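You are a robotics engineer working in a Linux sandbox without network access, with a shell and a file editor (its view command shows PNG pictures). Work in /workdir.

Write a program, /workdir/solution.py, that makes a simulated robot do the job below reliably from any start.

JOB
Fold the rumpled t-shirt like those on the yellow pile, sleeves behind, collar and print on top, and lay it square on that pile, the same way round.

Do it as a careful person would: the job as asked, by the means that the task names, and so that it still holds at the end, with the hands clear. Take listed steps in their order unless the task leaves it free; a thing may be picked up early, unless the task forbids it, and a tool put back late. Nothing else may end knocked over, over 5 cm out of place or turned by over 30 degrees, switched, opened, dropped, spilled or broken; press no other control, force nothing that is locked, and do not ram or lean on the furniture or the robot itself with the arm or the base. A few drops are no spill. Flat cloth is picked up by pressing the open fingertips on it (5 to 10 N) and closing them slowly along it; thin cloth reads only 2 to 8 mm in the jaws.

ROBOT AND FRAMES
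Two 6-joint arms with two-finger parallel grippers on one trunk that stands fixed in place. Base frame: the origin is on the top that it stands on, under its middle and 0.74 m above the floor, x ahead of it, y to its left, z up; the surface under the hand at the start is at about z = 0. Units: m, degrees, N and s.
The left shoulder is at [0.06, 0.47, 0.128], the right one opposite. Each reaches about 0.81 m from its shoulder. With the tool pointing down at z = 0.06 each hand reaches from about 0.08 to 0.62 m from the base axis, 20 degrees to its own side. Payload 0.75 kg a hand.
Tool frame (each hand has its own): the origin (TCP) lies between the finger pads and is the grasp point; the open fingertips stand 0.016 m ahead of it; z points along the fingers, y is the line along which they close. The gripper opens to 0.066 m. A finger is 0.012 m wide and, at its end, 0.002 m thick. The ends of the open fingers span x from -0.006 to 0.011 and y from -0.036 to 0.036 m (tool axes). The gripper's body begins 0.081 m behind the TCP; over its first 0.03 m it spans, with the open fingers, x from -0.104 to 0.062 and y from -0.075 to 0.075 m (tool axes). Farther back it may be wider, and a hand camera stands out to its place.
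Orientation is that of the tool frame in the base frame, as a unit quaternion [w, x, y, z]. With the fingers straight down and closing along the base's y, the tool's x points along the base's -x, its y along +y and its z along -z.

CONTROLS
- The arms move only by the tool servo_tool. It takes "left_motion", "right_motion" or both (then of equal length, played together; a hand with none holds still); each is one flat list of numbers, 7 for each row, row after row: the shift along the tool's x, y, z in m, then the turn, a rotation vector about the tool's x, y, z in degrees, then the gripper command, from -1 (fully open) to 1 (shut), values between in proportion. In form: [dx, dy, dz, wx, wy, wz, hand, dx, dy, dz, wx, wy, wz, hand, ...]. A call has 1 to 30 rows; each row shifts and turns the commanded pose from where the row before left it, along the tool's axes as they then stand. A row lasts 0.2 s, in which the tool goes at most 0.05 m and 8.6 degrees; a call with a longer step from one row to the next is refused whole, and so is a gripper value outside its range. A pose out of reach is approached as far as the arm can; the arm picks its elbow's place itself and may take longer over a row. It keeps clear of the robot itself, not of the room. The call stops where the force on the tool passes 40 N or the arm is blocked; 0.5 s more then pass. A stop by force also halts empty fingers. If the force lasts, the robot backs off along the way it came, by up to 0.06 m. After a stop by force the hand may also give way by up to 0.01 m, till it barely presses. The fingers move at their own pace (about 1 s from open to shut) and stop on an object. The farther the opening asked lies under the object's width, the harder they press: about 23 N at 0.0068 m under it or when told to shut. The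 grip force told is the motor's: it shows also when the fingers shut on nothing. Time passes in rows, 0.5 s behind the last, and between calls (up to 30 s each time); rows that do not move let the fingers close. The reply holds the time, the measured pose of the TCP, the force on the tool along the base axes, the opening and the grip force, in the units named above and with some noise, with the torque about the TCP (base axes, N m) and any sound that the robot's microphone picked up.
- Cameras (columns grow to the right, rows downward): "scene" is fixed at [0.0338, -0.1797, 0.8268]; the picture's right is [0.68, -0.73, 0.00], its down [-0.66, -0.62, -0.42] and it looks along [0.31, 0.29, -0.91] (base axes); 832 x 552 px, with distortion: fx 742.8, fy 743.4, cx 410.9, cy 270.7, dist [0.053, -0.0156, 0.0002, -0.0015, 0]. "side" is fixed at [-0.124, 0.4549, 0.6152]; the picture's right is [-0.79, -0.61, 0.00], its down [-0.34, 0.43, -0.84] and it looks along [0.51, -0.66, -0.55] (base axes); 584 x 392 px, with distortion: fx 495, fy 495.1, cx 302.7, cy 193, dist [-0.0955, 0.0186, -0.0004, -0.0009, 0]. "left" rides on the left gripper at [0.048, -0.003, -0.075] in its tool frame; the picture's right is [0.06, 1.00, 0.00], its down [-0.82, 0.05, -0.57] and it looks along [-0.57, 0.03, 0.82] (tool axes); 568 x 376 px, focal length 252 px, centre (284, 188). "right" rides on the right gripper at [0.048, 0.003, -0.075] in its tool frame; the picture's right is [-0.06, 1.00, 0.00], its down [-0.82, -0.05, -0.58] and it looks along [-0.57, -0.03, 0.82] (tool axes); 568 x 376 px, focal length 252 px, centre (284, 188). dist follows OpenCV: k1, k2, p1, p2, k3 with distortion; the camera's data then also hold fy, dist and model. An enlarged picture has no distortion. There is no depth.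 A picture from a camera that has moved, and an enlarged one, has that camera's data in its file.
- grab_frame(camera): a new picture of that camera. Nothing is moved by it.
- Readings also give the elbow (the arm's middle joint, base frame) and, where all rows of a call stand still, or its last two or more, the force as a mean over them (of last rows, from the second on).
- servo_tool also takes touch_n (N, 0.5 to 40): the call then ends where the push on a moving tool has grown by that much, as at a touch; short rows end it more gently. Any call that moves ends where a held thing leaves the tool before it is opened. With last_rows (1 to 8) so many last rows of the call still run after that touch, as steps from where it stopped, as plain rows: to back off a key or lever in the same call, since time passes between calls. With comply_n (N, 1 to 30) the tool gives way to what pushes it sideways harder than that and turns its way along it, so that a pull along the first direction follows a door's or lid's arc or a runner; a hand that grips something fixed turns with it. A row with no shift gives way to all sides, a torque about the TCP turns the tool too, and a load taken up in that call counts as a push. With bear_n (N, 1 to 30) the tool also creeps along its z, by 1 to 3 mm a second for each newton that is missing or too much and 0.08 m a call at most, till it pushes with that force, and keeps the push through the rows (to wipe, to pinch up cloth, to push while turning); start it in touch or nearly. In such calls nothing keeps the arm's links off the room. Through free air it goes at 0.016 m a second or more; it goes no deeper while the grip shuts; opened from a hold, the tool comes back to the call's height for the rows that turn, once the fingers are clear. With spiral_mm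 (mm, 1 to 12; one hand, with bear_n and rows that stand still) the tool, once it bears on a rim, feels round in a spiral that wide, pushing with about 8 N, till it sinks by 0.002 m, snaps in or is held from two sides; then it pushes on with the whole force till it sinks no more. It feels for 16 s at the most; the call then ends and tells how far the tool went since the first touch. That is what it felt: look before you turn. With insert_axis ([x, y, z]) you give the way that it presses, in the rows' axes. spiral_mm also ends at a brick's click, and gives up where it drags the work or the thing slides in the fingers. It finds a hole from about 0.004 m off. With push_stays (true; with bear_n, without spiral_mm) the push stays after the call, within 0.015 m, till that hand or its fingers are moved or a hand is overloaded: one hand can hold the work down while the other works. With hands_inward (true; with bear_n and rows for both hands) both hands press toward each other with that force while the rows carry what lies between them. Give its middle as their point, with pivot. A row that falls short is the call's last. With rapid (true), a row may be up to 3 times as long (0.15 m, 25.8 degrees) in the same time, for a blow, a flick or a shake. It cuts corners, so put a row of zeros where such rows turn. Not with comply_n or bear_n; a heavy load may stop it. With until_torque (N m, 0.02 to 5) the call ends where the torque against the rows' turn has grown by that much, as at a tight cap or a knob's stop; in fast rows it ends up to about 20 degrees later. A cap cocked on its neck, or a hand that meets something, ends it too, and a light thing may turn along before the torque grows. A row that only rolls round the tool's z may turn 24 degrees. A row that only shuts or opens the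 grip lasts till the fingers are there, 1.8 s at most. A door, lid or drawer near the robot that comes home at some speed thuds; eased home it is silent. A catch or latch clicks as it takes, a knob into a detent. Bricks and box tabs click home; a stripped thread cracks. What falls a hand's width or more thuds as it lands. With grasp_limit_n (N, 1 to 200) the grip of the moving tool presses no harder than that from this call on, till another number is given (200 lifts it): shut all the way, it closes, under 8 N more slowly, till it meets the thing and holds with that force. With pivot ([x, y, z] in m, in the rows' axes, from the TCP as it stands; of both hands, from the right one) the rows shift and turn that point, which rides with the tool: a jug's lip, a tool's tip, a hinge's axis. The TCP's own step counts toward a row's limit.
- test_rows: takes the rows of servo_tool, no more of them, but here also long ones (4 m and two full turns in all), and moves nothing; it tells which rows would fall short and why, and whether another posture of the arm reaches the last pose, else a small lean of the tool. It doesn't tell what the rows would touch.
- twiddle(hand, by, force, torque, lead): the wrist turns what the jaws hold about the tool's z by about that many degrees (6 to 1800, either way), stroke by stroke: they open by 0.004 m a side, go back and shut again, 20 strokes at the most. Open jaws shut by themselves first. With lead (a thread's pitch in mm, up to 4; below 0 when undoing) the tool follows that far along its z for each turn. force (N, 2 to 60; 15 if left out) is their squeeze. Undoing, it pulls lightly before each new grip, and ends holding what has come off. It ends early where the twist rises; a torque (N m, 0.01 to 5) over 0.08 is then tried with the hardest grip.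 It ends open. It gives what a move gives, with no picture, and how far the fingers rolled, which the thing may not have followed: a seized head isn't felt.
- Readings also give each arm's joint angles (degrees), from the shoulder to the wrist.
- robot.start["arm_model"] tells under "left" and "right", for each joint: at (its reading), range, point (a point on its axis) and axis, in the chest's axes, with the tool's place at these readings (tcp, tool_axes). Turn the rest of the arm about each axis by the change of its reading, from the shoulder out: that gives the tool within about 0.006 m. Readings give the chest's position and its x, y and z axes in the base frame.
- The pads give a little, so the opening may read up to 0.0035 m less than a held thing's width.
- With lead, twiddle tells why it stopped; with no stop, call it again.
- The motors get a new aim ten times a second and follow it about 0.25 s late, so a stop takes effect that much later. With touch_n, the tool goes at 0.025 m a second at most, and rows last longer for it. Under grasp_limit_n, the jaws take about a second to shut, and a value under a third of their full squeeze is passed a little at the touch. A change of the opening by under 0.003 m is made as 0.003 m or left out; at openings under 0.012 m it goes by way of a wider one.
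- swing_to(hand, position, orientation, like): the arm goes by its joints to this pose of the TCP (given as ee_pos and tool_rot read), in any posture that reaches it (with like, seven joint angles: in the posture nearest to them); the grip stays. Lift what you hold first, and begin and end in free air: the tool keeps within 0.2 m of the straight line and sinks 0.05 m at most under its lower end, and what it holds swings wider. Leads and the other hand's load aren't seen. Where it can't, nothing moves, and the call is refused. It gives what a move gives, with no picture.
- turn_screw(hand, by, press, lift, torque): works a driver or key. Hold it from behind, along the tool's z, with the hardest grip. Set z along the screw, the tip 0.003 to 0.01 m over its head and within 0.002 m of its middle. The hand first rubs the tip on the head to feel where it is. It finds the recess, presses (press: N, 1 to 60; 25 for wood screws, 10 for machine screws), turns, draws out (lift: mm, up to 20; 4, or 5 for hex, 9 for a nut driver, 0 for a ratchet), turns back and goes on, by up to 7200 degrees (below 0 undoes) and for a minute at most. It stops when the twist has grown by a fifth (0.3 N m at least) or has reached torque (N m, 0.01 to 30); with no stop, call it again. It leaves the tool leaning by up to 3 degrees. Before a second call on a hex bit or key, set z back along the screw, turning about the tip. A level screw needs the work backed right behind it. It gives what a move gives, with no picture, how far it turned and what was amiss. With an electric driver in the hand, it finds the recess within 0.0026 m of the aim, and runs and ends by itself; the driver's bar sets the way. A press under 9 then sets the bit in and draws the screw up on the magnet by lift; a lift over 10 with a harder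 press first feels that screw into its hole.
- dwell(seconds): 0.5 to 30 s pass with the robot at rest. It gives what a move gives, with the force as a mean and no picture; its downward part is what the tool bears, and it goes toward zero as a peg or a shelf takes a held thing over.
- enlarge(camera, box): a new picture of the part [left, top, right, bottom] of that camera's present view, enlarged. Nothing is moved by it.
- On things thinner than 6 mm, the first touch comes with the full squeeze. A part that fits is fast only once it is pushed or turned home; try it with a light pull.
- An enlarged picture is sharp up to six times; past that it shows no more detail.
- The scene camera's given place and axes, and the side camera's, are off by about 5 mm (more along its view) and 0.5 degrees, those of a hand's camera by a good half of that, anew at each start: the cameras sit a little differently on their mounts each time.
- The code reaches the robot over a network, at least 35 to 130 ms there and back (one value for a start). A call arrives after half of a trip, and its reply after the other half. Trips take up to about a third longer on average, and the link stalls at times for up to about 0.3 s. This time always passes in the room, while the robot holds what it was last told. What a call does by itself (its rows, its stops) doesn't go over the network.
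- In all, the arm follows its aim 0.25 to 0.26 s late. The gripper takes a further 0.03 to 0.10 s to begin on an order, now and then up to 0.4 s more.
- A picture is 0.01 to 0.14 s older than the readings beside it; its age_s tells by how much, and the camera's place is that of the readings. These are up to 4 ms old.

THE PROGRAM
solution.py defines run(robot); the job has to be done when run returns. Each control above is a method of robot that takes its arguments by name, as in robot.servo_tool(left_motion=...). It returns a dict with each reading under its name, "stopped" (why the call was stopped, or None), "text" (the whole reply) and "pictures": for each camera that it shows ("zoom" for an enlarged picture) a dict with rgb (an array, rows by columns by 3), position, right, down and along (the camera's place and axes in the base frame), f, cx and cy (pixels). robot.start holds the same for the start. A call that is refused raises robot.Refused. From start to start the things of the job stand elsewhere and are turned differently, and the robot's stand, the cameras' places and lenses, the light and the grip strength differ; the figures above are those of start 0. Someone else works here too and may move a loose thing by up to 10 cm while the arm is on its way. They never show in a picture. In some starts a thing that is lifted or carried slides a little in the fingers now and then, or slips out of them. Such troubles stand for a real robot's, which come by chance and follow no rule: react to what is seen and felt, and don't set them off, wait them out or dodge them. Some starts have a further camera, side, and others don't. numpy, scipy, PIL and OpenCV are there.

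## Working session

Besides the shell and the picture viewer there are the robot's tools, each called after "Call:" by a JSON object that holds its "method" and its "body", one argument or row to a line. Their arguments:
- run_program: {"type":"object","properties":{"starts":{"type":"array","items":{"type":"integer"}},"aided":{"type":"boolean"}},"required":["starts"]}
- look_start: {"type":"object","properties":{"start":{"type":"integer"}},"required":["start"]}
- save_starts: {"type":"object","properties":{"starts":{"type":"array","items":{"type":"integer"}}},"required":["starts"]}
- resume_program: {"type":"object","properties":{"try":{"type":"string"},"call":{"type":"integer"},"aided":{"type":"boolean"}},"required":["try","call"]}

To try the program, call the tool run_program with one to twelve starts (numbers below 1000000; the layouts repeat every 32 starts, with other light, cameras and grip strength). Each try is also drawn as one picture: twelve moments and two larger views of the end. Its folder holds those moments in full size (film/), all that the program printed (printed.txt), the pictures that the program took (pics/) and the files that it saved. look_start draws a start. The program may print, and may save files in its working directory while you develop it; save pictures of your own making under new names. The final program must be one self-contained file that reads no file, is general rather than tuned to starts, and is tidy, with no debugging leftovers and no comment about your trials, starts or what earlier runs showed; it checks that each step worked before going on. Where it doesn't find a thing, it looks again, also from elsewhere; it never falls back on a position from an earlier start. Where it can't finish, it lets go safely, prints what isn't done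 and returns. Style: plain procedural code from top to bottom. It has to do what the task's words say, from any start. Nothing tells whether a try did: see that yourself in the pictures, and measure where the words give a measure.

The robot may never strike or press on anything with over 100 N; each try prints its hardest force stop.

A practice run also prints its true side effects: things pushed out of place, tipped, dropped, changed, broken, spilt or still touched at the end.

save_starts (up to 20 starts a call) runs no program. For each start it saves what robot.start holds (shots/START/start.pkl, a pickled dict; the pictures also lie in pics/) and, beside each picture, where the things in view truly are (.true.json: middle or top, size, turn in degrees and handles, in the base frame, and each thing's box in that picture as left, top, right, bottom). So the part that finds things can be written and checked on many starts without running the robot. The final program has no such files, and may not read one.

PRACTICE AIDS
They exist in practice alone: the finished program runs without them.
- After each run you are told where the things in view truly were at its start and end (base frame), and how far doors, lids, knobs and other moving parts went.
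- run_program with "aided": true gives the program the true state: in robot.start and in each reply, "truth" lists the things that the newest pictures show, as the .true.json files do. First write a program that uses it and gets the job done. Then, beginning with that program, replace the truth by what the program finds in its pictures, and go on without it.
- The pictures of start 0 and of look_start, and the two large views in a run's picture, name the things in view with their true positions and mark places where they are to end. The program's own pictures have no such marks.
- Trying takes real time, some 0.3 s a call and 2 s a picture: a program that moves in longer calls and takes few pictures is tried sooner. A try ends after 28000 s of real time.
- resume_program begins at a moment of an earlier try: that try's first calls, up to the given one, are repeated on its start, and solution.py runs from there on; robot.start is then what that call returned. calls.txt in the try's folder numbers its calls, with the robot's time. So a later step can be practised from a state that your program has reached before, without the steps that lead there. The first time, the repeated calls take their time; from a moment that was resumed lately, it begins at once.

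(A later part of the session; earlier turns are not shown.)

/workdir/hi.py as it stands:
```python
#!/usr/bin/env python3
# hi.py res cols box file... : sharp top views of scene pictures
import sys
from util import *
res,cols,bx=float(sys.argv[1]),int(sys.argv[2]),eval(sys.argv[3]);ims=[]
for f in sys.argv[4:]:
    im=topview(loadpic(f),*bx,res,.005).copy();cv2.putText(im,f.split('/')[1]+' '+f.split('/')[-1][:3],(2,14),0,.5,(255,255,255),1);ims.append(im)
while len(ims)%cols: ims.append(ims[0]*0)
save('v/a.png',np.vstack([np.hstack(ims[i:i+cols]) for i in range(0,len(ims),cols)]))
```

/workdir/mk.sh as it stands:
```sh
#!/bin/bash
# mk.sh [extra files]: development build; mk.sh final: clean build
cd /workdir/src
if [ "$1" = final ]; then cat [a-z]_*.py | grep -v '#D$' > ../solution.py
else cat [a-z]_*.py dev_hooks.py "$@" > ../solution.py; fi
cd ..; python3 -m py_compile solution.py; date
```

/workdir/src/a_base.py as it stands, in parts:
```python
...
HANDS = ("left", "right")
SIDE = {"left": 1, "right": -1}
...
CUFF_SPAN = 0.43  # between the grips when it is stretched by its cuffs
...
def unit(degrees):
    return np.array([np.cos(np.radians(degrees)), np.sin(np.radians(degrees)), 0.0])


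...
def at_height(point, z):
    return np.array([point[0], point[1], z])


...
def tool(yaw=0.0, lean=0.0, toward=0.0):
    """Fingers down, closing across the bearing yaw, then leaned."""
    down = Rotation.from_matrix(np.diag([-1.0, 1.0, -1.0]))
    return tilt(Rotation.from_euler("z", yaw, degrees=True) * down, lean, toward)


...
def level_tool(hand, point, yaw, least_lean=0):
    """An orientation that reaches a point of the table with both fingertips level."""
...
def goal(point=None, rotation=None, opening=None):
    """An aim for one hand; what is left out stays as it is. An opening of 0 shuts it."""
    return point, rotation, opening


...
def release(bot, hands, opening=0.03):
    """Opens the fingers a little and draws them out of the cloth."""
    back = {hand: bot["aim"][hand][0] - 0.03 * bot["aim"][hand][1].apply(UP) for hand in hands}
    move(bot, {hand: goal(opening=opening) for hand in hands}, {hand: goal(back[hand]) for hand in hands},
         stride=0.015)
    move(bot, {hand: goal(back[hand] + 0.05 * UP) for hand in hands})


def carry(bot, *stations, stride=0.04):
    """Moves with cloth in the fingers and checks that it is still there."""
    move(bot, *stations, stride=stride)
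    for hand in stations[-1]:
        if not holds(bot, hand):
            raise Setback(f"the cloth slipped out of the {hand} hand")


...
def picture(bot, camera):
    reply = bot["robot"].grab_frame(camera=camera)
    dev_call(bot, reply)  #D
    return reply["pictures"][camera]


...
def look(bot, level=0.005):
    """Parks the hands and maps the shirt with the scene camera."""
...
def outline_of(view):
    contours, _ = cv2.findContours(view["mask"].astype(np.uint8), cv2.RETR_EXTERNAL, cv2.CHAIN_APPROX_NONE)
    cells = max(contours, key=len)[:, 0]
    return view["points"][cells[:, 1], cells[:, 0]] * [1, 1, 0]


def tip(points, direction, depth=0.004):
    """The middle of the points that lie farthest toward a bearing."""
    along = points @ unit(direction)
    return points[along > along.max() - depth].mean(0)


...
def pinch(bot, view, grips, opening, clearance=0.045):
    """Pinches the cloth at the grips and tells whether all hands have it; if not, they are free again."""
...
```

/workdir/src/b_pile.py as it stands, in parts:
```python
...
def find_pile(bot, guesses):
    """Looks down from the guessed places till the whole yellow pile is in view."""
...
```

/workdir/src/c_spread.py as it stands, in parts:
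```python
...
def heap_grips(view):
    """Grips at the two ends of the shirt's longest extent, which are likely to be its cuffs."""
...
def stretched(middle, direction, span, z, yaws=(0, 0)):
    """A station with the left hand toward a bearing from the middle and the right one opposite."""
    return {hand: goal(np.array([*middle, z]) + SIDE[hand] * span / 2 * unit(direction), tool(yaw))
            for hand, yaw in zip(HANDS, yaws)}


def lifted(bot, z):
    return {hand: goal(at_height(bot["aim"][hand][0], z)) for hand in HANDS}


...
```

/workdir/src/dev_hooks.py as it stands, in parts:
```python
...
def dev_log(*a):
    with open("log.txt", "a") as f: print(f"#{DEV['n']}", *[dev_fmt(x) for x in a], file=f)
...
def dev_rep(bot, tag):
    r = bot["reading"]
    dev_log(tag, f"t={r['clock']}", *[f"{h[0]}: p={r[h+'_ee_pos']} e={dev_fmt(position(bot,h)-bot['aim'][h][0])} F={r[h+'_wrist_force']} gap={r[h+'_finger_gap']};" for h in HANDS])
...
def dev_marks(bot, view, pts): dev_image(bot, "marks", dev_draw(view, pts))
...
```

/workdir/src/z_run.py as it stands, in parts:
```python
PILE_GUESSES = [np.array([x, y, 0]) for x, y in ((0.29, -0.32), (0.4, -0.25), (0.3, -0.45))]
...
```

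View /workdir/v/a.png

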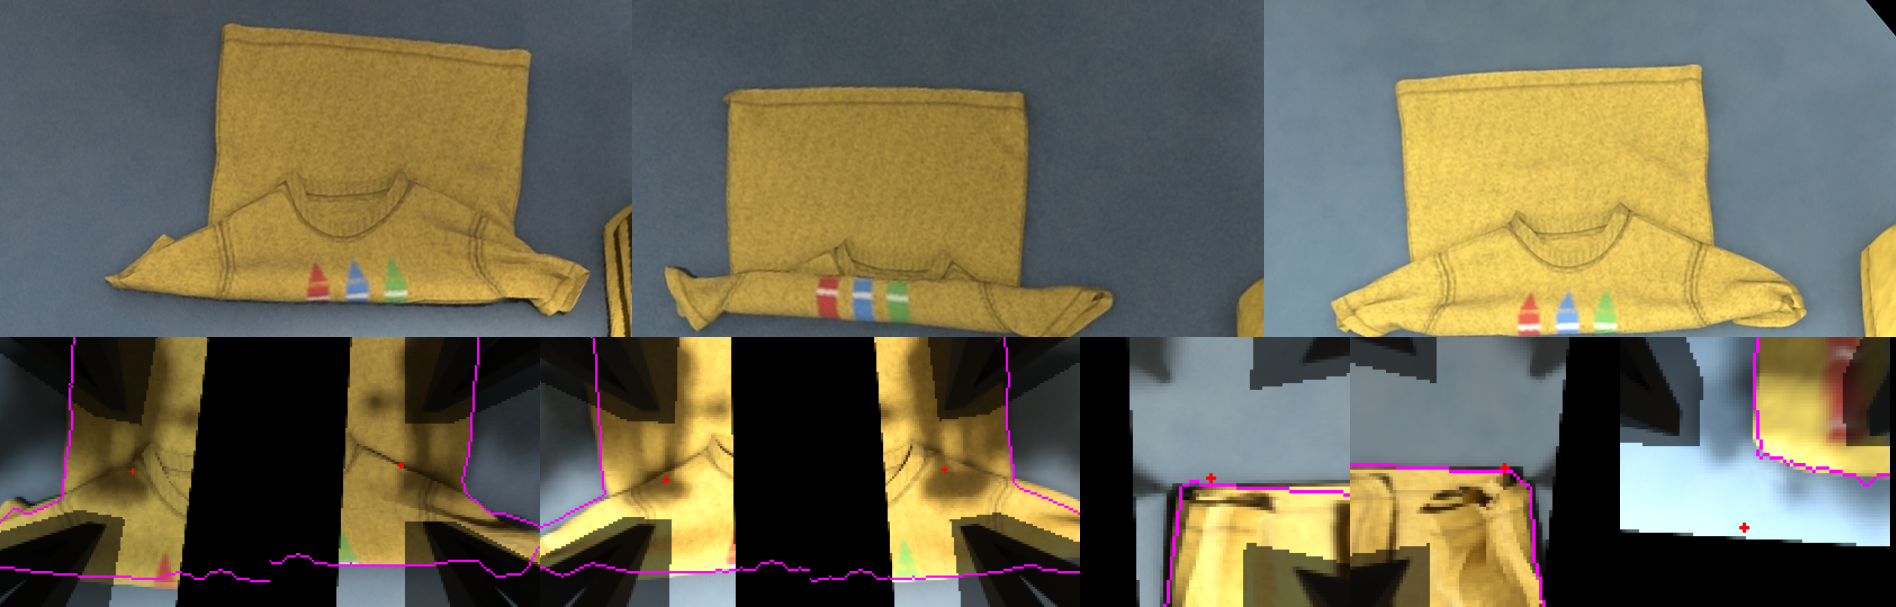

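```bash
cd /workdir; cp -r src src_v1; cat > src/x1.py <<'EOF'

def work(bot):
    variant = int(bot["reading"]["left_ee_pos"][0] * 1e3) % 3
    dev_log("variant", variant)
    bot["pile"] = find_pile(bot, PILE_GUESSES)
    for _ in range(5):
        view = look(bot, 0.012)
        if pinch(bot, view, heap_grips(view), 0.05, clearance=0.06):
            break
    back = [[(-0.10, 0.13), (-0.09, 0.09), (-0.05, 0.05), (0.0, 0.03), (0.02, 0.03)],
            [(-0.11, 0.13), (-0.11, 0.07), (-0.06, 0.04), (0.0, 0.03), (0.05, 0.03)],
            [(-0.10, 0.15), (-0.10, 0.11), (-0.05, 0.07), (0.0, 0.04), (0.04, 0.03)]][variant]
    carry(bot, lifted(bot, 0.1),
          stretched((0.33, 0.05), 110, 0.3, 0.26, (15, 25)),
          stretched((0.34, 0.04), 120, CUFF_SPAN, 0.31, (20, 30)),
          stretched((0.35, 0.08), 150, 0.41, 0.31, (35, 45)),
          stretched((0.35, 0.10), 168, 0.40, 0.28, (45, 50)),
          stretched((0.355, 0.02), 178, 0.40, 0.19, (45, 50)),
          *[stretched((0.36, y), 180, 0.40, z, (45, 45)) for y, z in back])
    dev_rep(bot, "laid")
    release(bot, HANDS)
    look(bot)
EOF
mv src/x1.py src/exp1.txt; ./mk.sh exp1.txt
```

```text
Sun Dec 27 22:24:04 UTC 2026
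```

Call:
{"method": "run_program", "body": {
  "starts": [1,3,7,14,22,30,41,45,2]
}}

```text
start 1: the program ran to its end; ended at 27 s after 18 calls; force stops 0; side effects: none; picture: runs/025_start1/film.png
truly, at the start (base frame, m): yellow t-shirt middle [0.313, 0.096, 0.023], its own corners (two of the hem, then the upper outer ends) [[0.404, 0.09, 0.002], [0.353, 0.166, 0.015], [0.285, 0.197, 0.011], [0.318, -0.011, 0.001]], the middle of its top edge [0.22, 0.159, 0.015], 24% lying open; folded yellow t-shirt middle [0.303, -0.315, 0.051], turned -90.0 degrees; folded yellow t-shirt middle [0.303, -0.321, 0.03], turned -89.0 degrees; folded white t-shirt middle [0.323, 0.507, 0.071], turned -91.0 degrees; folded yellow t-shirt middle [0.308, -0.316, 0.01], turned -91.0 degrees; folded white t-shirt middle [0.324, 0.504, 0.05], turned -90.0 degrees; folded white t-shirt middle [0.322, 0.499, 0.03], turned -89.0 degrees; folded white t-shirt middle [0.328, 0.505, 0.01], turned -91.0 degrees
truly, at the end (base frame, m): yellow t-shirt middle [0.368, 0.034, 0.01], its own corners (two of the hem, then the upper outer ends) [[0.522, 0.114, 0.002], [0.249, 0.11, 0.003], [0.156, 0.053, 0.011], [0.575, 0.042, 0.001]], the middle of its top edge [0.359, -0.029, 0.014], 45% lying open; folded white t-shirt middle [0.323, 0.507, 0.071], turned -91.0 degrees; folded white t-shirt middle [0.324, 0.504, 0.05], turned -90.0 degrees; folded yellow t-shirt middle [0.303, -0.315, 0.051], turned -90.0 degrees; folded white t-shirt middle [0.322, 0.499, 0.03], turned -89.0 degrees; folded yellow t-shirt middle [0.303, -0.321, 0.03], turned -89.0 degrees; folded white t-shirt middle [0.328, 0.505, 0.01], turned -91.0 degrees; folded yellow t-shirt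 middle [0.308, -0.316, 0.01], turned -91.0 degrees; caddy cross wall middle [0.455, -0.713, 0.037], turned 0.0 degrees; marker plate middle [0.335, -0.74, 0.008], turned -90.0 degrees; caddy cross wall middle [0.455, -0.751, 0.037], turned 0.0 degrees; pink memo block middle [0.245, -0.78, 0.039], turned -90.0 degrees; cross wall holder middle [0.455, -0.77, 0.008], turned -90.0 degrees

start 3: the program ran to its end; ended at 27 s after 18 calls; force stops 0; side effects: none; picture: runs/025_start3/film.png
truly, at the start (base frame, m): yellow t-shirt middle [0.351, 0.094, 0.023], its own corners (two of the hem, then the upper outer ends) [[0.442, 0.082, 0.002], [0.396, 0.161, 0.015], [0.329, 0.196, 0.011], [0.35, -0.014, 0.001]], the middle of its top edge [0.262, 0.162, 0.015], 24% lying open; folded yellow t-shirt middle [0.303, -0.315, 0.051], turned -90.0 degrees; folded yellow t-shirt middle [0.303, -0.321, 0.03], turned -89.0 degrees; folded yellow t-shirt middle [0.308, -0.316, 0.01], turned -91.0 degrees; folded white t-shirt middle [0.323, 0.507, 0.071], turned -91.0 degrees; folded white t-shirt middle [0.324, 0.504, 0.05], turned -90.0 degrees; folded white t-shirt middle [0.322, 0.499, 0.03], turned -89.0 degrees; folded white t-shirt middle [0.328, 0.505, 0.01], turned -91.0 degrees
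truly, at the end (base frame, m): yellow t-shirt middle [0.361, 0.033, 0.009], its own corners (two of the hem, then the upper outer ends) [[0.504, 0.113, 0.012], [0.219, 0.11, 0.002], [0.156, 0.053, 0.011], [0.564, 0.028, 0.001]], the middle of its top edge [0.349, -0.025, 0.012], 44% lying open; folded white t-shirt middle [0.323, 0.507, 0.071], turned -91.0 degrees; folded white t-shirt middle [0.324, 0.504, 0.05], turned -90.0 degrees; folded yellow t-shirt middle [0.303, -0.315, 0.051], turned -90.0 degrees; folded white t-shirt middle [0.322, 0.499, 0.03], turned -89.0 degrees; folded yellow t-shirt middle [0.303, -0.321, 0.03], turned -89.0 degrees; folded white t-shirt middle [0.328, 0.505, 0.01], turned -91.0 degrees; folded yellow t-shirt middle [0.308, -0.316, 0.01], turned -91.0 degrees; caddy cross wall middle [0.455, -0.713, 0.037], turned 0.0 degrees; marker plate middle [0.335, -0.74, 0.008], turned -90.0 degrees; caddy cross wall middle [0.455, -0.751, 0.037], turned 0.0 degrees; cross wall holder middle [0.455, -0.77, 0.008], turned -90.0 degrees

start 7: the program ran to its end; ended at 27 s after 19 calls; force stops 0; side effects: none; picture: runs/025_start7/film.png
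truly, at the start (base frame, m): yellow t-shirt middle [0.313, 0.035, 0.023], its own corners (two of the hem, then the upper outer ends) [[0.403, 0.046, 0.002], [0.339, 0.111, 0.015], [0.266, 0.128, 0.011], [0.338, -0.07, 0.001]], the middle of its top edge [0.21, 0.079, 0.015], 24% lying open; folded white t-shirt middle [0.273, 0.507, 0.071], turned -91.0 degrees; folded yellow t-shirt middle [0.253, -0.315, 0.051], turned -90.0 degrees; folded white t-shirt middle [0.274, 0.504, 0.05], turned -90.0 degrees; folded yellow t-shirt middle [0.253, -0.321, 0.03], turned -89.0 degrees; folded white t-shirt middle [0.272, 0.499, 0.03], turned -89.0 degrees; folded yellow t-shirt middle [0.258, -0.316, 0.01], turned -91.0 degrees; caddy cross wall middle [0.405, -0.713, 0.037], turned 0.0 degrees; folded white t-shirt middle [0.278, 0.505, 0.01], turned -91.0 degrees; caddy cross wall middle [0.405, -0.751, 0.037], turned 0.0 degrees; marker plate middle [0.285, -0.74, 0.008], turned -90.0 degrees; cross wall holder middle [0.405, -0.77, 0.008], turned -90.0 degrees; pink memo block middle [0.195, -0.78, 0.039], turned -90.0 degrees
truly, at the end (base frame, m): yellow t-shirt middle [0.347, 0.032, 0.01], its own corners (two of the hem, then the upper outer ends) [[0.479, 0.131, 0.002], [0.202, 0.112, 0.009], [0.15, 0.053, 0.005], [0.539, 0.044, 0.002]], the middle of its top edge [0.334, -0.031, 0.013], 45% lying open; folded white t-shirt middle [0.273, 0.507, 0.071], turned -91.0 degrees; folded white t-shirt middle [0.274, 0.504, 0.05], turned -90.0 degrees; folded yellow t-shirt middle [0.253, -0.315, 0.051], turned -90.0 degrees; folded white t-shirt middle [0.272, 0.499, 0.03], turned -89.0 degrees; folded yellow t-shirt middle [0.253, -0.321, 0.03], turned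 -89.0 degrees; folded white t-shirt middle [0.278, 0.505, 0.01], turned -91.0 degrees; folded yellow t-shirt middle [0.258, -0.316, 0.01], turned -91.0 degrees; caddy cross wall middle [0.405, -0.713, 0.037], turned 0.0 degrees; caddy cross wall middle [0.405, -0.751, 0.037], turned 0.0 degrees; marker plate middle [0.285, -0.74, 0.008], turned -90.0 degrees; cross wall holder middle [0.405, -0.77, 0.008], turned -90.0 degrees; pink memo block middle [0.195, -0.78, 0.039], turned -90.0 degrees

start 14: the program ran to its end; ended at 30 s after 17 calls; force stops 0; side effects: none; picture: runs/025_start14/film.png
truly, at the start (base frame, m): yellow t-shirt middle [0.321, 0.13, 0.023], its own corners (two of the hem, then the upper outer ends) [[0.412, 0.133, 0.002], [0.353, 0.204, 0.015], [0.282, 0.227, 0.011], [0.336, 0.024, 0.001]], the middle of its top edge [0.221, 0.183, 0.015], 24% lying open; folded white t-shirt middle [0.323, 0.507, 0.071], turned -91.0 degrees; folded white t-shirt middle [0.324, 0.504, 0.05], turned -90.0 degrees; folded white t-shirt middle [0.322, 0.499, 0.03], turned -89.0 degrees; folded white t-shirt middle [0.328, 0.505, 0.01], turned -91.0 degrees; folded yellow t-shirt middle [0.303, -0.315, 0.051], turned -90.0 degrees; folded yellow t-shirt middle [0.303, -0.321, 0.03], turned -89.0 degrees; folded yellow t-shirt middle [0.308, -0.316, 0.01], turned -91.0 degrees
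truly, at the end (base frame, m): yellow t-shirt middle [0.344, 0.002, 0.009], its own corners (two of the hem, then the upper outer ends) [[0.493, 0.096, 0.002], [0.201, 0.079, 0.003], [0.149, 0.015, 0.007], [0.546, 0.017, 0.004]], the middle of its top edge [0.334, -0.064, 0.018], 44% lying open; folded white t-shirt middle [0.323, 0.507, 0.071], turned -91.0 degrees; folded white t-shirt middle [0.324, 0.504, 0.05], turned -90.0 degrees; folded yellow t-shirt middle [0.303, -0.315, 0.051], turned -90.0 degrees; folded white t-shirt middle [0.322, 0.499, 0.03], turned -89.0 degrees; folded yellow t-shirt middle [0.303, -0.321, 0.03], turned -89.0 degrees; folded white t-shirt middle [0.328, 0.505, 0.01], turned -91.0 degrees; folded yellow t-shirt middle [0.308, -0.316, 0.01], turned -91.0 degrees; caddy cross wall middle [0.455, -0.713, 0.037], turned 0.0 degrees; marker plate middle [0.335, -0.74, 0.008], turned -90.0 degrees; caddy cross wall middle [0.455, -0.751, 0.037], turned 0.0 degrees; cross wall holder middle [0.455, -0.77, 0.008], turned -90.0 degrees

start 22: the program ran to its end; ended at 29 s after 19 calls; force stops 0; side effects: none; picture: runs/025_start22/film.png
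truly, at the start (base frame, m): yellow t-shirt middle [0.291, 0.158, 0.023], its own corners (two of the hem, then the upper outer ends) [[0.364, 0.212, 0.002], [0.276, 0.238, 0.015], [0.204, 0.217, 0.011], [0.364, 0.079, 0.001]], the middle of its top edge [0.179, 0.146, 0.015], 24% lying open; caddy cross wall middle [0.405, -0.663, 0.037], turned 0.0 degrees; caddy cross wall middle [0.405, -0.701, 0.037], turned 0.0 degrees; folded yellow t-shirt middle [0.253, -0.265, 0.051], turned -90.0 degrees; folded yellow t-shirt middle [0.253, -0.271, 0.03], turned -89.0 degrees; folded yellow t-shirt middle [0.258, -0.266, 0.01], turned -91.0 degrees; marker plate middle [0.285, -0.69, 0.008], turned -90.0 degrees; cross wall holder middle [0.405, -0.72, 0.008], turned -90.0 degrees; folded white t-shirt middle [0.273, 0.557, 0.071], turned -91.0 degrees; folded white t-shirt middle [0.274, 0.554, 0.05], turned -90.0 degrees; folded white t-shirt middle [0.272, 0.549, 0.03], turned -89.0 degrees; folded white t-shirt middle [0.278, 0.555, 0.01], turned -91.0 degrees
truly, at the end (base frame, m): yellow t-shirt middle [0.351, 0.003, 0.011], its own corners (two of the hem, then the upper outer ends) [[0.474, 0.039, 0.003], [0.21, 0.119, 0.011], [0.148, 0.012, 0.003], [0.566, -0.004, 0.006]], the middle of its top edge [0.352, -0.071, 0.002], 47% lying open; folded white t-shirt middle [0.273, 0.557, 0.071], turned -91.0 degrees; folded white t-shirt middle [0.274, 0.554, 0.05], turned -90.0 degrees; folded yellow t-shirt middle [0.253, -0.265, 0.051], turned -90.0 degrees; folded white t-shirt middle [0.272, 0.549, 0.03], turned -89.0 degrees; folded yellow t-shirt middle [0.253, -0.271, 0.03], turned -89.0 degrees; folded white t-shirt middle [0.278, 0.555, 0.01],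 turned -91.0 degrees; folded yellow t-shirt middle [0.258, -0.266, 0.01], turned -91.0 degrees; caddy cross wall middle [0.405, -0.663, 0.037], turned 0.0 degrees; caddy cross wall middle [0.405, -0.701, 0.037], turned 0.0 degrees; marker plate middle [0.285, -0.69, 0.008], turned -90.0 degrees; cross wall holder middle [0.405, -0.72, 0.008], turned -90.0 degrees

start 30: the program ran to its end; ended at 27 s after 17 calls; force stops 0; side effects: none; picture: runs/025_start30/film.png
truly, at the start (base frame, m): yellow t-shirt middle [0.333, 0.052, 0.023], its own corners (two of the hem, then the upper outer ends) [[0.423, 0.056, 0.002], [0.365, 0.126, 0.015], [0.293, 0.149, 0.011], [0.349, -0.054, 0.001]], the middle of its top edge [0.233, 0.104, 0.015], 24% lying open; folded yellow t-shirt middle [0.303, -0.315, 0.051], turned -90.0 degrees; folded yellow t-shirt middle [0.303, -0.321, 0.03], turned -89.0 degrees; folded white t-shirt middle [0.323, 0.507, 0.071], turned -91.0 degrees; folded yellow t-shirt middle [0.308, -0.316, 0.01], turned -91.0 degrees; folded white t-shirt middle [0.324, 0.504, 0.05], turned -90.0 degrees; folded white t-shirt middle [0.322, 0.499, 0.03], turned -89.0 degrees; folded white t-shirt middle [0.328, 0.505, 0.01], turned -91.0 degrees
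truly, at the end (base frame, m): yellow t-shirt middle [0.367, 0.025, 0.01], its own corners (two of the hem, then the upper outer ends) [[0.509, 0.09, 0.002], [0.243, 0.1, 0.002], [0.154, 0.032, 0.008], [0.569, 0.052, 0.009]], the middle of its top edge [0.363, -0.041, 0.012], 43% lying open; folded white t-shirt middle [0.323, 0.507, 0.071], turned -91.0 degrees; folded white t-shirt middle [0.324, 0.504, 0.05], turned -90.0 degrees; folded yellow t-shirt middle [0.303, -0.315, 0.051], turned -90.0 degrees; folded white t-shirt middle [0.322, 0.499, 0.03], turned -89.0 degrees; folded yellow t-shirt middle [0.303, -0.321, 0.03], turned -89.0 degrees; folded white t-shirt middle [0.328, 0.505, 0.01], turned -91.0 degrees; folded yellow t-shirt middle [0.308, -0.316, 0.01], turned -91.0 degrees; caddy cross wall middle [0.455, -0.713, 0.037], turned 0.0 degrees; marker plate middle [0.335, -0.74, 0.008], turned -90.0 degrees; caddy cross wall middle [0.455, -0.751, 0.037], turned 0.0 degrees; pink memo block middle [0.245, -0.78, 0.039], turned -90.0 degrees; cross wall holder middle [0.455, -0.77, 0.008], turned -90.0 degrees

start 41: the program ran to its end; ended at 27 s after 20 calls; force stops 0; side effects: none; picture: runs/025_start41/film.png
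truly, at the start (base frame, m): yellow t-shirt middle [0.292, 0.055, 0.023], its own corners (two of the hem, then the upper outer ends) [[0.383, 0.062, 0.002], [0.322, 0.13, 0.015], [0.25, 0.151, 0.011], [0.312, -0.05, 0.001]], the middle of its top edge [0.191, 0.104, 0.015], 24% lying open; folded white t-shirt middle [0.323, 0.457, 0.071], turned -91.0 degrees; folded white t-shirt middle [0.323, 0.454, 0.05], turned -90.0 degrees; folded white t-shirt middle [0.322, 0.449, 0.03], turned -89.0 degrees; folded yellow t-shirt middle [0.303, -0.365, 0.051], turned -90.0 degrees; folded white t-shirt middle [0.327, 0.456, 0.01], turned -91.0 degrees; folded yellow t-shirt middle [0.303, -0.371, 0.03], turned -89.0 degrees; folded yellow t-shirt middle [0.308, -0.365, 0.01], turned -91.0 degrees
truly, at the end (base frame, m): yellow t-shirt middle [0.362, 0.002, 0.009], its own corners (two of the hem, then the upper outer ends) [[0.513, 0.089, 0.013], [0.226, 0.089, 0.005], [0.152, 0.013, 0.005], [0.56, 0.008, 0.001]], the middle of its top edge [0.348, -0.075, 0.013], 46% lying open; folded white t-shirt middle [0.323, 0.457, 0.071], turned -91.0 degrees; folded white t-shirt middle [0.323, 0.454, 0.05], turned -90.0 degrees; folded yellow t-shirt middle [0.303, -0.365, 0.051], turned -90.0 degrees; folded white t-shirt middle [0.322, 0.449, 0.03], turned -89.0 degrees; folded yellow t-shirt middle [0.303, -0.371, 0.03], turned -89.0 degrees; folded white t-shirt middle [0.327, 0.456, 0.01], turned -91.0 degrees; folded yellow t-shirt middle [0.308, -0.365, 0.01], turned -91.0 degrees; caddy cross wall middle [0.455, -0.763, 0.037], turned 0.0 degrees; marker plate middle [0.335, -0.79, 0.008], turned -90.0 degrees

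start 45: the program ran to its end; ended at 33 s after 21 calls; force stops 0; side effects: none; picture: runs/025_start45/film.png
truly, at the start (base frame, m): yellow t-shirt middle [0.321, 0.117, 0.023], its own corners (two of the hem, then the upper outer ends) [[0.394, 0.172, 0.002], [0.306, 0.197, 0.015], [0.234, 0.175, 0.011], [0.394, 0.039, 0.001]], the middle of its top edge [0.209, 0.105, 0.015], 24% lying open; folded yellow t-shirt middle [0.303, -0.315, 0.051], turned -90.0 degrees; folded yellow t-shirt middle [0.303, -0.321, 0.03], turned -89.0 degrees; folded yellow t-shirt middle [0.308, -0.315, 0.01], turned -91.0 degrees; folded white t-shirt middle [0.323, 0.507, 0.071], turned -91.0 degrees; folded white t-shirt middle [0.323, 0.504, 0.05], turned -90.0 degrees; folded white t-shirt middle [0.322, 0.499, 0.03], turned -89.0 degrees; folded white t-shirt middle [0.327, 0.506, 0.01], turned -91.0 degrees
truly, at the end (base frame, m): yellow t-shirt middle [0.342, 0.024, 0.011], its own corners (two of the hem, then the upper outer ends) [[0.475, 0.046, 0.003], [0.221, 0.141, 0.004], [0.163, 0.056, 0.001], [0.562, 0.02, 0.012]], the middle of its top edge [0.342, -0.038, 0.021], 43% lying open; folded white t-shirt middle [0.323, 0.507, 0.071], turned -91.0 degrees; folded white t-shirt middle [0.323, 0.504, 0.05], turned -90.0 degrees; folded yellow t-shirt middle [0.303, -0.315, 0.051], turned -90.0 degrees; folded white t-shirt middle [0.322, 0.499, 0.03], turned -89.0 degrees; folded yellow t-shirt middle [0.303, -0.321, 0.03], turned -89.0 degrees; folded white t-shirt middle [0.327, 0.506, 0.01], turned -91.0 degrees; folded yellow t-shirt middle [0.308, -0.315, 0.01], turned -91.0 degrees; caddy cross wall middle [0.455, -0.713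, 0.037], turned 0.0 degrees; marker plate middle [0.335, -0.74, 0.008], turned -90.0 degrees; caddy cross wall middle [0.455, -0.751, 0.037], turned 0.0 degrees; cross wall holder middle [0.455, -0.77, 0.008], turned -90.0 degrees

start 2: the program ran to its end; ended at 30 s after 20 calls; force stops 0; side effects: none; picture: runs/025_start2/film.png
truly, at the start (base frame, m): yellow t-shirt middle [0.337, 0.16, 0.023], its own corners (two of the hem, then the upper outer ends) [[0.423, 0.192, 0.002], [0.345, 0.24, 0.015], [0.27, 0.24, 0.011], [0.386, 0.064, 0.001]], the middle of its top edge [0.226, 0.179, 0.015], 24% lying open; folded white t-shirt middle [0.323, 0.557, 0.071], turned -91.0 degrees; caddy cross wall middle [0.455, -0.663, 0.037], turned 0.0 degrees; folded white t-shirt middle [0.324, 0.554, 0.05], turned -90.0 degrees; folded yellow t-shirt middle [0.303, -0.265, 0.051], turned -90.0 degrees; folded white t-shirt middle [0.322, 0.549, 0.03], turned -89.0 degrees; folded yellow t-shirt middle [0.303, -0.271, 0.03], turned -89.0 degrees; caddy cross wall middle [0.455, -0.701, 0.037], turned 0.0 degrees; folded yellow t-shirt middle [0.308, -0.266, 0.01], turned -91.0 degrees; marker plate middle [0.335, -0.69, 0.008], turned -90.0 degrees; folded white t-shirt middle [0.328, 0.555, 0.01], turned -91.0 degrees; cross wall holder middle [0.455, -0.72, 0.008], turned -90.0 degrees; pink memo block middle [0.245, -0.73, 0.039], turned -90.0 degrees
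truly, at the end (base frame, m): yellow t-shirt middle [0.353, 0.023, 0.01], its own corners (two of the hem, then the upper outer ends) [[0.499, 0.09, 0.002], [0.213, 0.122, 0.003], [0.16, 0.04, 0.011], [0.561, 0.036, 0.001]], the middle of its top edge [0.346, -0.045, 0.013], 44% lying open; folded white t-shirt middle [0.323, 0.557, 0.071], turned -91.0 degrees; folded white t-shirt middle [0.324, 0.554, 0.05], turned -90.0 degrees; folded yellow t-shirt middle [0.303, -0.265, 0.051], turned -90.0 degrees; folded white t-shirt middle [0.322, 0.549, 0.03], turned -89.0 degrees; folded yellow t-shirt middle [0.303, -0.271, 0.03], turned -89.0 degrees; folded white t-shirt middle [0.328, 0.555, 0.01], turned -91.0 degrees; folded yellow t-shirt middle [0.308, -0.266, 0.01], turned -91.0 degrees; caddy cross wall middle [0.455, -0.663, 0.037], turned 0.0 degrees; marker plate middle [0.335, -0.69, 0.008], turned -90.0 degrees; caddy cross wall middle [0.455, -0.701, 0.037], turned 0.0 degrees; pink memo block middle [0.245, -0.73, 0.039], turned -90.0 degrees; cross wall holder middle [0.455, -0.72, 0.008], turned -90.0 degrees
```

```bash
cd /workdir; grep variant runs/025_*/log.txt | sed 's/.*start//;s/.log.txt:#0//' | tr '\n' ';'; F=""; for d in runs/025_*; do F="$F $(ls $d/pics/*scene.png | tail -1)"; done; ./hi.py 0.0015 9 '(0.11,0.61,-0.13,0.18)' $F
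```

```text
1 variant 1;14 variant 0;2 variant 2;22 variant 0;3 variant 2;30 variant 1;41 variant 0;45 variant 1;7 variant 2;
```

View /workdir/v/a.png

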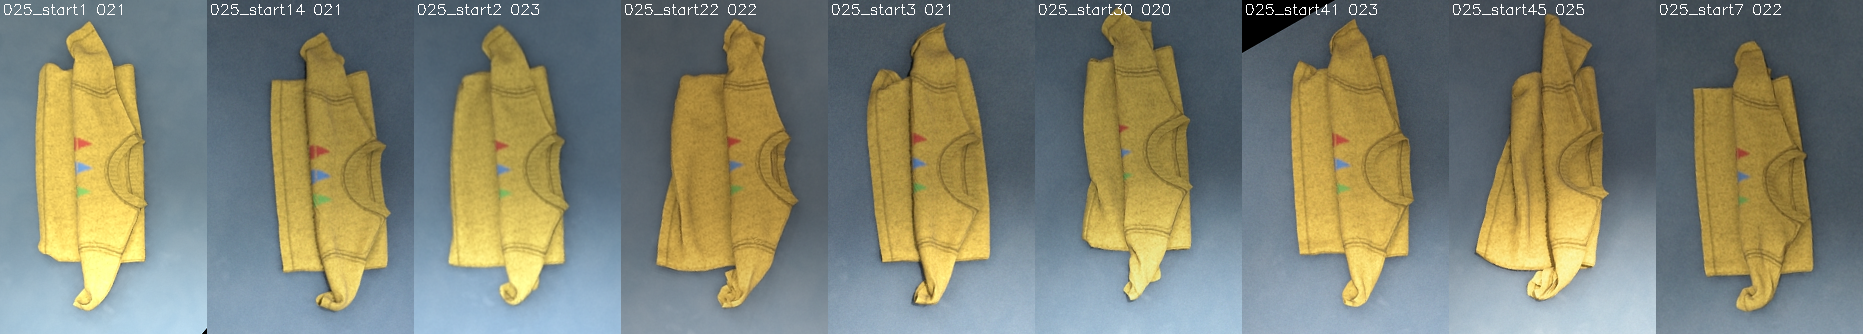

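```bash
cd /workdir; cat > src/exp1.txt <<'EOF'

def work(bot):
    bot["pile"] = find_pile(bot, PILE_GUESSES)
    for _ in range(5):
        view = look(bot, 0.012)
        if pinch(bot, view, heap_grips(view), 0.05, clearance=0.06):
            break
    V = [[(-0.06,0.13),(-0.10,0.10),(-0.08,0.06),(-0.06,0.03)],
         [(-0.06,0.13),(-0.10,0.10),(-0.06,0.06),(-0.04,0.035),(-0.09,0.03)],
         [(-0.06,0.13),(-0.11,0.08),(-0.07,0.05),(-0.04,0.03)],
         [(-0.08,0.11),(-0.12,0.05),(-0.07,0.04),(-0.03,0.03)],
         [(-0.06,0.13),(-0.10,0.10),(-0.05,0.05),(0,0.03),(-0.09,0.03)],
         [(-0.06,0.13),(-0.09,0.10),(-0.09,0.03)]]
    carry(bot, lifted(bot, 0.1),
          stretched((0.33, 0.05), 110, 0.3, 0.26, (15, 25)),
          stretched((0.34, 0.04), 120, CUFF_SPAN, 0.31, (20, 30)),
          stretched((0.35, 0.08), 150, 0.41, 0.32, (35, 45)))
    for back in V:
        carry(bot, stretched((0.35, 0.10), 168, 0.40, 0.32, (45, 50)), stretched((0.35, 0.10), 168, 0.40, 0.28, (45, 50)),
          stretched((0.355, 0.02), 178, 0.40, 0.19, (45, 50)),
          *[stretched((0.36, y), 180, 0.40, z, (45, 45)) for y, z in back])
        picture(bot, "scene")
        carry(bot, lifted(bot, 0.2))
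EOF
./mk.sh exp1.txt
```

```text
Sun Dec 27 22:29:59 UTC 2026
```

Call:
{"method": "run_program", "body": {
  "starts": [1,14,22,7],
  "aided": true
}}

```text
start 1: the program ran to its end; ended at 56 s after 31 calls; force stops 0; side effects: gift tee is still touched; picture: runs/026_start1/film.png
truly, at the start (base frame, m): yellow t-shirt middle [0.313, 0.096, 0.023], its own corners (two of the hem, then the upper outer ends) [[0.404, 0.09, 0.002], [0.353, 0.166, 0.015], [0.285, 0.197, 0.011], [0.318, -0.011, 0.001]], the middle of its top edge [0.22, 0.159, 0.015], 24% lying open; folded yellow t-shirt middle [0.303, -0.315, 0.051], turned -90.0 degrees; folded yellow t-shirt middle [0.303, -0.321, 0.03], turned -89.0 degrees; folded white t-shirt middle [0.323, 0.507, 0.071], turned -91.0 degrees; folded yellow t-shirt middle [0.308, -0.316, 0.01], turned -91.0 degrees; folded white t-shirt middle [0.324, 0.504, 0.05], turned -90.0 degrees; folded white t-shirt middle [0.322, 0.499, 0.03], turned -89.0 degrees; folded white t-shirt middle [0.328, 0.505, 0.01], turned -91.0 degrees
truly, at the end (base frame, m): yellow t-shirt middle [0.366, -0.051, 0.082], its own corners (two of the hem, then the upper outer ends) [[0.519, 0.043, 0.003], [0.242, 0.058, 0.002], [0.162, -0.089, 0.167], [0.563, -0.102, 0.142]], the middle of its top edge [0.35, -0.095, 0.058], 50% lying open; folded yellow t-shirt middle [0.303, -0.315, 0.051], turned -90.0 degrees; folded yellow t-shirt middle [0.303, -0.321, 0.03], turned -89.0 degrees; folded yellow t-shirt middle [0.308, -0.316, 0.01], turned -91.0 degrees

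start 14: the program ran to its end; ended at 61 s after 30 calls; force stops 0; side effects: gift tee is still touched; picture: runs/026_start14/film.png
truly, at the start (base frame, m): yellow t-shirt middle [0.321, 0.13, 0.023], its own corners (two of the hem, then the upper outer ends) [[0.412, 0.133, 0.002], [0.353, 0.204, 0.015], [0.282, 0.227, 0.011], [0.336, 0.024, 0.001]], the middle of its top edge [0.221, 0.183, 0.015], 24% lying open; folded white t-shirt middle [0.323, 0.507, 0.071], turned -91.0 degrees; folded white t-shirt middle [0.324, 0.504, 0.05], turned -90.0 degrees; folded white t-shirt middle [0.322, 0.499, 0.03], turned -89.0 degrees; folded white t-shirt middle [0.328, 0.505, 0.01], turned -91.0 degrees; folded yellow t-shirt middle [0.303, -0.315, 0.051], turned -90.0 degrees; folded yellow t-shirt middle [0.303, -0.321, 0.03], turned -89.0 degrees; folded yellow t-shirt middle [0.308, -0.316, 0.01], turned -91.0 degrees
truly, at the end (base frame, m): yellow t-shirt middle [0.347, -0.071, 0.095], its own corners (two of the hem, then the upper outer ends) [[0.493, 0.054, 0.002], [0.199, 0.036, 0.004], [0.152, -0.104, 0.164], [0.562, -0.092, 0.141]], the middle of its top edge [0.336, -0.118, 0.085], 46% lying open; folded yellow t-shirt middle [0.303, -0.315, 0.051], turned -90.0 degrees; folded yellow t-shirt middle [0.303, -0.321, 0.03], turned -89.0 degrees; folded yellow t-shirt middle [0.308, -0.316, 0.01], turned -91.0 degrees

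start 22: the program ran to its end; ended at 59 s after 32 calls; force stops 0; side effects: gift tee is still touched; picture: runs/026_start22/film.png
truly, at the start (base frame, m): yellow t-shirt middle [0.291, 0.158, 0.023], its own corners (two of the hem, then the upper outer ends) [[0.364, 0.212, 0.002], [0.276, 0.238, 0.015], [0.204, 0.217, 0.011], [0.364, 0.079, 0.001]], the middle of its top edge [0.179, 0.146, 0.015], 24% lying open; caddy cross wall middle [0.405, -0.663, 0.037], turned 0.0 degrees; caddy cross wall middle [0.405, -0.701, 0.037], turned 0.0 degrees; folded yellow t-shirt middle [0.253, -0.265, 0.051], turned -90.0 degrees; folded yellow t-shirt middle [0.253, -0.271, 0.03], turned -89.0 degrees; folded yellow t-shirt middle [0.258, -0.266, 0.01], turned -91.0 degrees; marker plate middle [0.285, -0.69, 0.008], turned -90.0 degrees; cross wall holder middle [0.405, -0.72, 0.008], turned -90.0 degrees; folded white t-shirt middle [0.273, 0.557, 0.071], turned -91.0 degrees; folded white t-shirt middle [0.274, 0.554, 0.05], turned -90.0 degrees; folded white t-shirt middle [0.272, 0.549, 0.03], turned -89.0 degrees; folded white t-shirt middle [0.278, 0.555, 0.01], turned -91.0 degrees
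truly, at the end (base frame, m): yellow t-shirt middle [0.352, -0.061, 0.072], its own corners (two of the hem, then the upper outer ends) [[0.496, 0.075, 0.002], [0.215, 0.074, 0.005], [0.158, -0.104, 0.155], [0.562, -0.102, 0.146]], the middle of its top edge [0.347, -0.114, 0.052], 57% lying open; folded yellow t-shirt middle [0.253, -0.265, 0.051], turned -90.0 degrees; folded yellow t-shirt middle [0.253, -0.271, 0.03], turned -89.0 degrees; folded yellow t-shirt middle [0.258, -0.266, 0.01], turned -91.0 degrees

start 7: the program ran to its end; ended at 55 s after 32 calls; force stops 0; side effects: gift tee is still touched; picture: runs/026_start7/film.png
truly, at the start (base frame, m): yellow t-shirt middle [0.313, 0.035, 0.023], its own corners (two of the hem, then the upper outer ends) [[0.403, 0.046, 0.002], [0.339, 0.111, 0.015], [0.266, 0.128, 0.011], [0.338, -0.07, 0.001]], the middle of its top edge [0.21, 0.079, 0.015], 24% lying open; folded white t-shirt middle [0.273, 0.507, 0.071], turned -91.0 degrees; folded yellow t-shirt middle [0.253, -0.315, 0.051], turned -90.0 degrees; folded white t-shirt middle [0.274, 0.504, 0.05], turned -90.0 degrees; folded yellow t-shirt middle [0.253, -0.321, 0.03], turned -89.0 degrees; folded white t-shirt middle [0.272, 0.499, 0.03], turned -89.0 degrees; folded yellow t-shirt middle [0.258, -0.316, 0.01], turned -91.0 degrees; caddy cross wall middle [0.405, -0.713, 0.037], turned 0.0 degrees; folded white t-shirt middle [0.278, 0.505, 0.01], turned -91.0 degrees; caddy cross wall middle [0.405, -0.751, 0.037], turned 0.0 degrees; marker plate middle [0.285, -0.74, 0.008], turned -90.0 degrees; cross wall holder middle [0.405, -0.77, 0.008], turned -90.0 degrees; pink memo block middle [0.195, -0.78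, 0.039], turned -90.0 degrees
truly, at the end (base frame, m): yellow t-shirt middle [0.351, -0.064, 0.094], its own corners (two of the hem, then the upper outer ends) [[0.499, 0.06, 0.002], [0.208, 0.051, 0.002], [0.173, -0.088, 0.159], [0.563, -0.085, 0.138]], the middle of its top edge [0.333, -0.106, 0.087], 46% lying open; folded yellow t-shirt middle [0.253, -0.315, 0.051], turned -90.0 degrees; folded yellow t-shirt middle [0.253, -0.321, 0.03], turned -89.0 degrees; folded yellow t-shirt middle [0.258, -0.316, 0.01], turned -91.0 degrees
```

```bash
cd /workdir; F=""; for d in runs/026_*; do F="$F $(ls $d/pics/*scene.png | tail -6)"; done; ./hi.py 0.0022 12 '(0.11,0.61,-0.22,0.12)' $F
```

```text
(no output)
```

View /workdir/v/a.png

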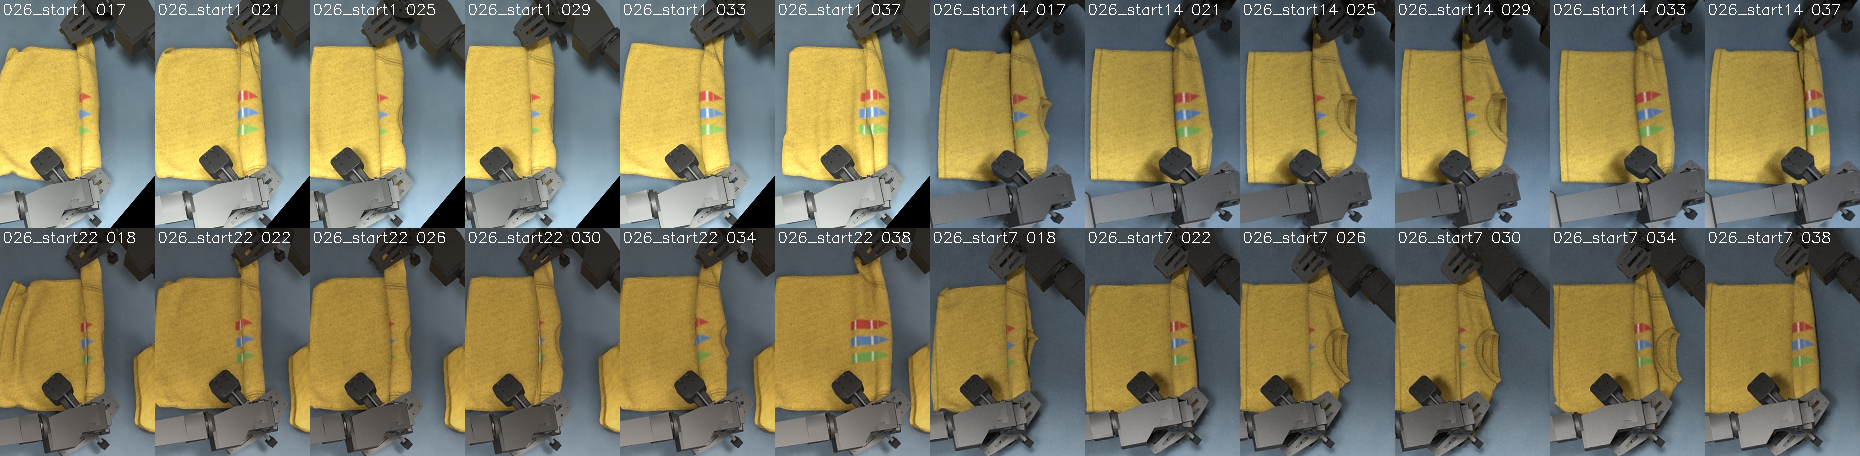

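```bash
cd /workdir; cat > src/exp1.txt <<'EOF'

def collar_frame(view, toward):
    outline = outline_of(view); best = (9, None)
    sides = np.arange(-0.13, 0.131, 0.005)
    model = np.interp(np.abs(sides), [0, 0.04, 0.056, 0.064, 0.18], [-0.019, -0.017, 0, -0.009, -0.058])
    for heading in toward + np.arange(-30, 31, 2.0):
        out, side = outline @ unit(heading), outline @ unit(heading + 90)
        cells = np.round(side / 0.005).astype(int)
        profile = np.full(np.ptp(cells) + 1, -9.0); np.maximum.at(profile, cells - cells.min(), out)
        for first in range(len(profile) - len(sides)):
            gap = profile[first:first + len(sides)] - model
            error = np.minimum(np.abs(gap - np.median(gap)), 0.015).mean()
            if error < best[0]:
                best = (error, np.median(gap) * unit(heading) + ((first + cells.min()) * 0.005 + 0.13) * unit(heading + 90), heading)
    return best


def work(bot):
    variant = int(bot["reading"]["left_ee_pos"][0] * 1e3) % 3
    dev_log("variant", variant)
    bot["pile"] = find_pile(bot, PILE_GUESSES)
    for _ in range(5):
        view = look(bot, 0.012)
        if pinch(bot, view, heap_grips(view), 0.05, clearance=0.06):
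            break
    back = [(-0.10, 0.13), (-0.10, 0.08), (-0.06, 0.045), (0.0, 0.03), (0.03, 0.03)]
    carry(bot, lifted(bot, 0.1),
          stretched((0.33, 0.05), 110, 0.3, 0.26, (15, 25)),
          stretched((0.34, 0.04), 120, CUFF_SPAN, 0.31, (20, 30)),
          stretched((0.35, 0.09), 150, 0.41, 0.33, (35, 45)),
          stretched((0.35, 0.12), 165, 0.40, 0.30, (45, 50)),
          stretched((0.355, 0.02), 178, 0.40, 0.20, (45, 50)),
          *[stretched((0.36, y), 180, 0.40, z, (45, 45)) for y, z in back])
    release(bot, HANDS)
    for attempt in range(4):
        view = look(bot, 0.008)
        cloth = view["cloth"]; middle = np.median(cloth[:, 0])
        point = tip(cloth[np.abs(cloth[:, 0] - middle) < 0.01], 90) - [0, 0.004 + 0.003 * attempt, 0]
        if pinch(bot, view, {"left": (point, tool(0))}, 0.03):
            break
    p = bot["aim"]["left"][0]; h = (0.04, 0.09, 0.14)[variant]
    carry(bot, {"left": goal(at_height(p + [0, 0.02, 0], h))}, {"left": goal(np.array([p[0], 0.28, h]))}, {"left": goal(np.array([p[0], 0.33, 0.03]))}, stride=0.03)
    release(bot, ["left"])
    for attempt in range(4):
        view = look(bot)
        error, neck, heading = collar_frame(view, -90)
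        dev_log("collar", error, neck, heading)
        grips = {}
        for hand in HANDS:
            point = neck + SIDE[hand] * 0.12 * unit(heading + 90) - (0.036 + 0.003 * attempt) * unit(heading)
            grips[hand] = (point, level_tool(hand, point, heading + 90))
        dev_marks(bot, view, [g[0] for g in grips.values()])
        if error > 0.006: return
        if pinch(bot, view, grips, 0.03):
            break
    lane = 0.07; span = 0.235
    mid = (bot["aim"]["left"][0] + bot["aim"]["right"][0])[:2] / 2
    carry(bot, lifted(bot, 0.08), stretched(mid + [0, 0.04], 5, span, 0.25), stretched((0.38, lane), 30, span, 0.38, (30, 30)),
          stretched((0.48, lane), 90, span, 0.39, (85, 85)),
          *[stretched((x, lane), 90, span, z, (85, 85)) for x, z in ((0.56, 0.39), (0.555, 0.35), (0.52, 0.29), (0.42, 0.19), (0.28, 0.08), (0.19, 0.035), (0.15, 0.028))])
    dev_rep(bot, "laid")
    release(bot, HANDS, 0.022)
    look(bot)
EOF
./mk.sh exp1.txt
```

```text
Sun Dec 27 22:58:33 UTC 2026
```

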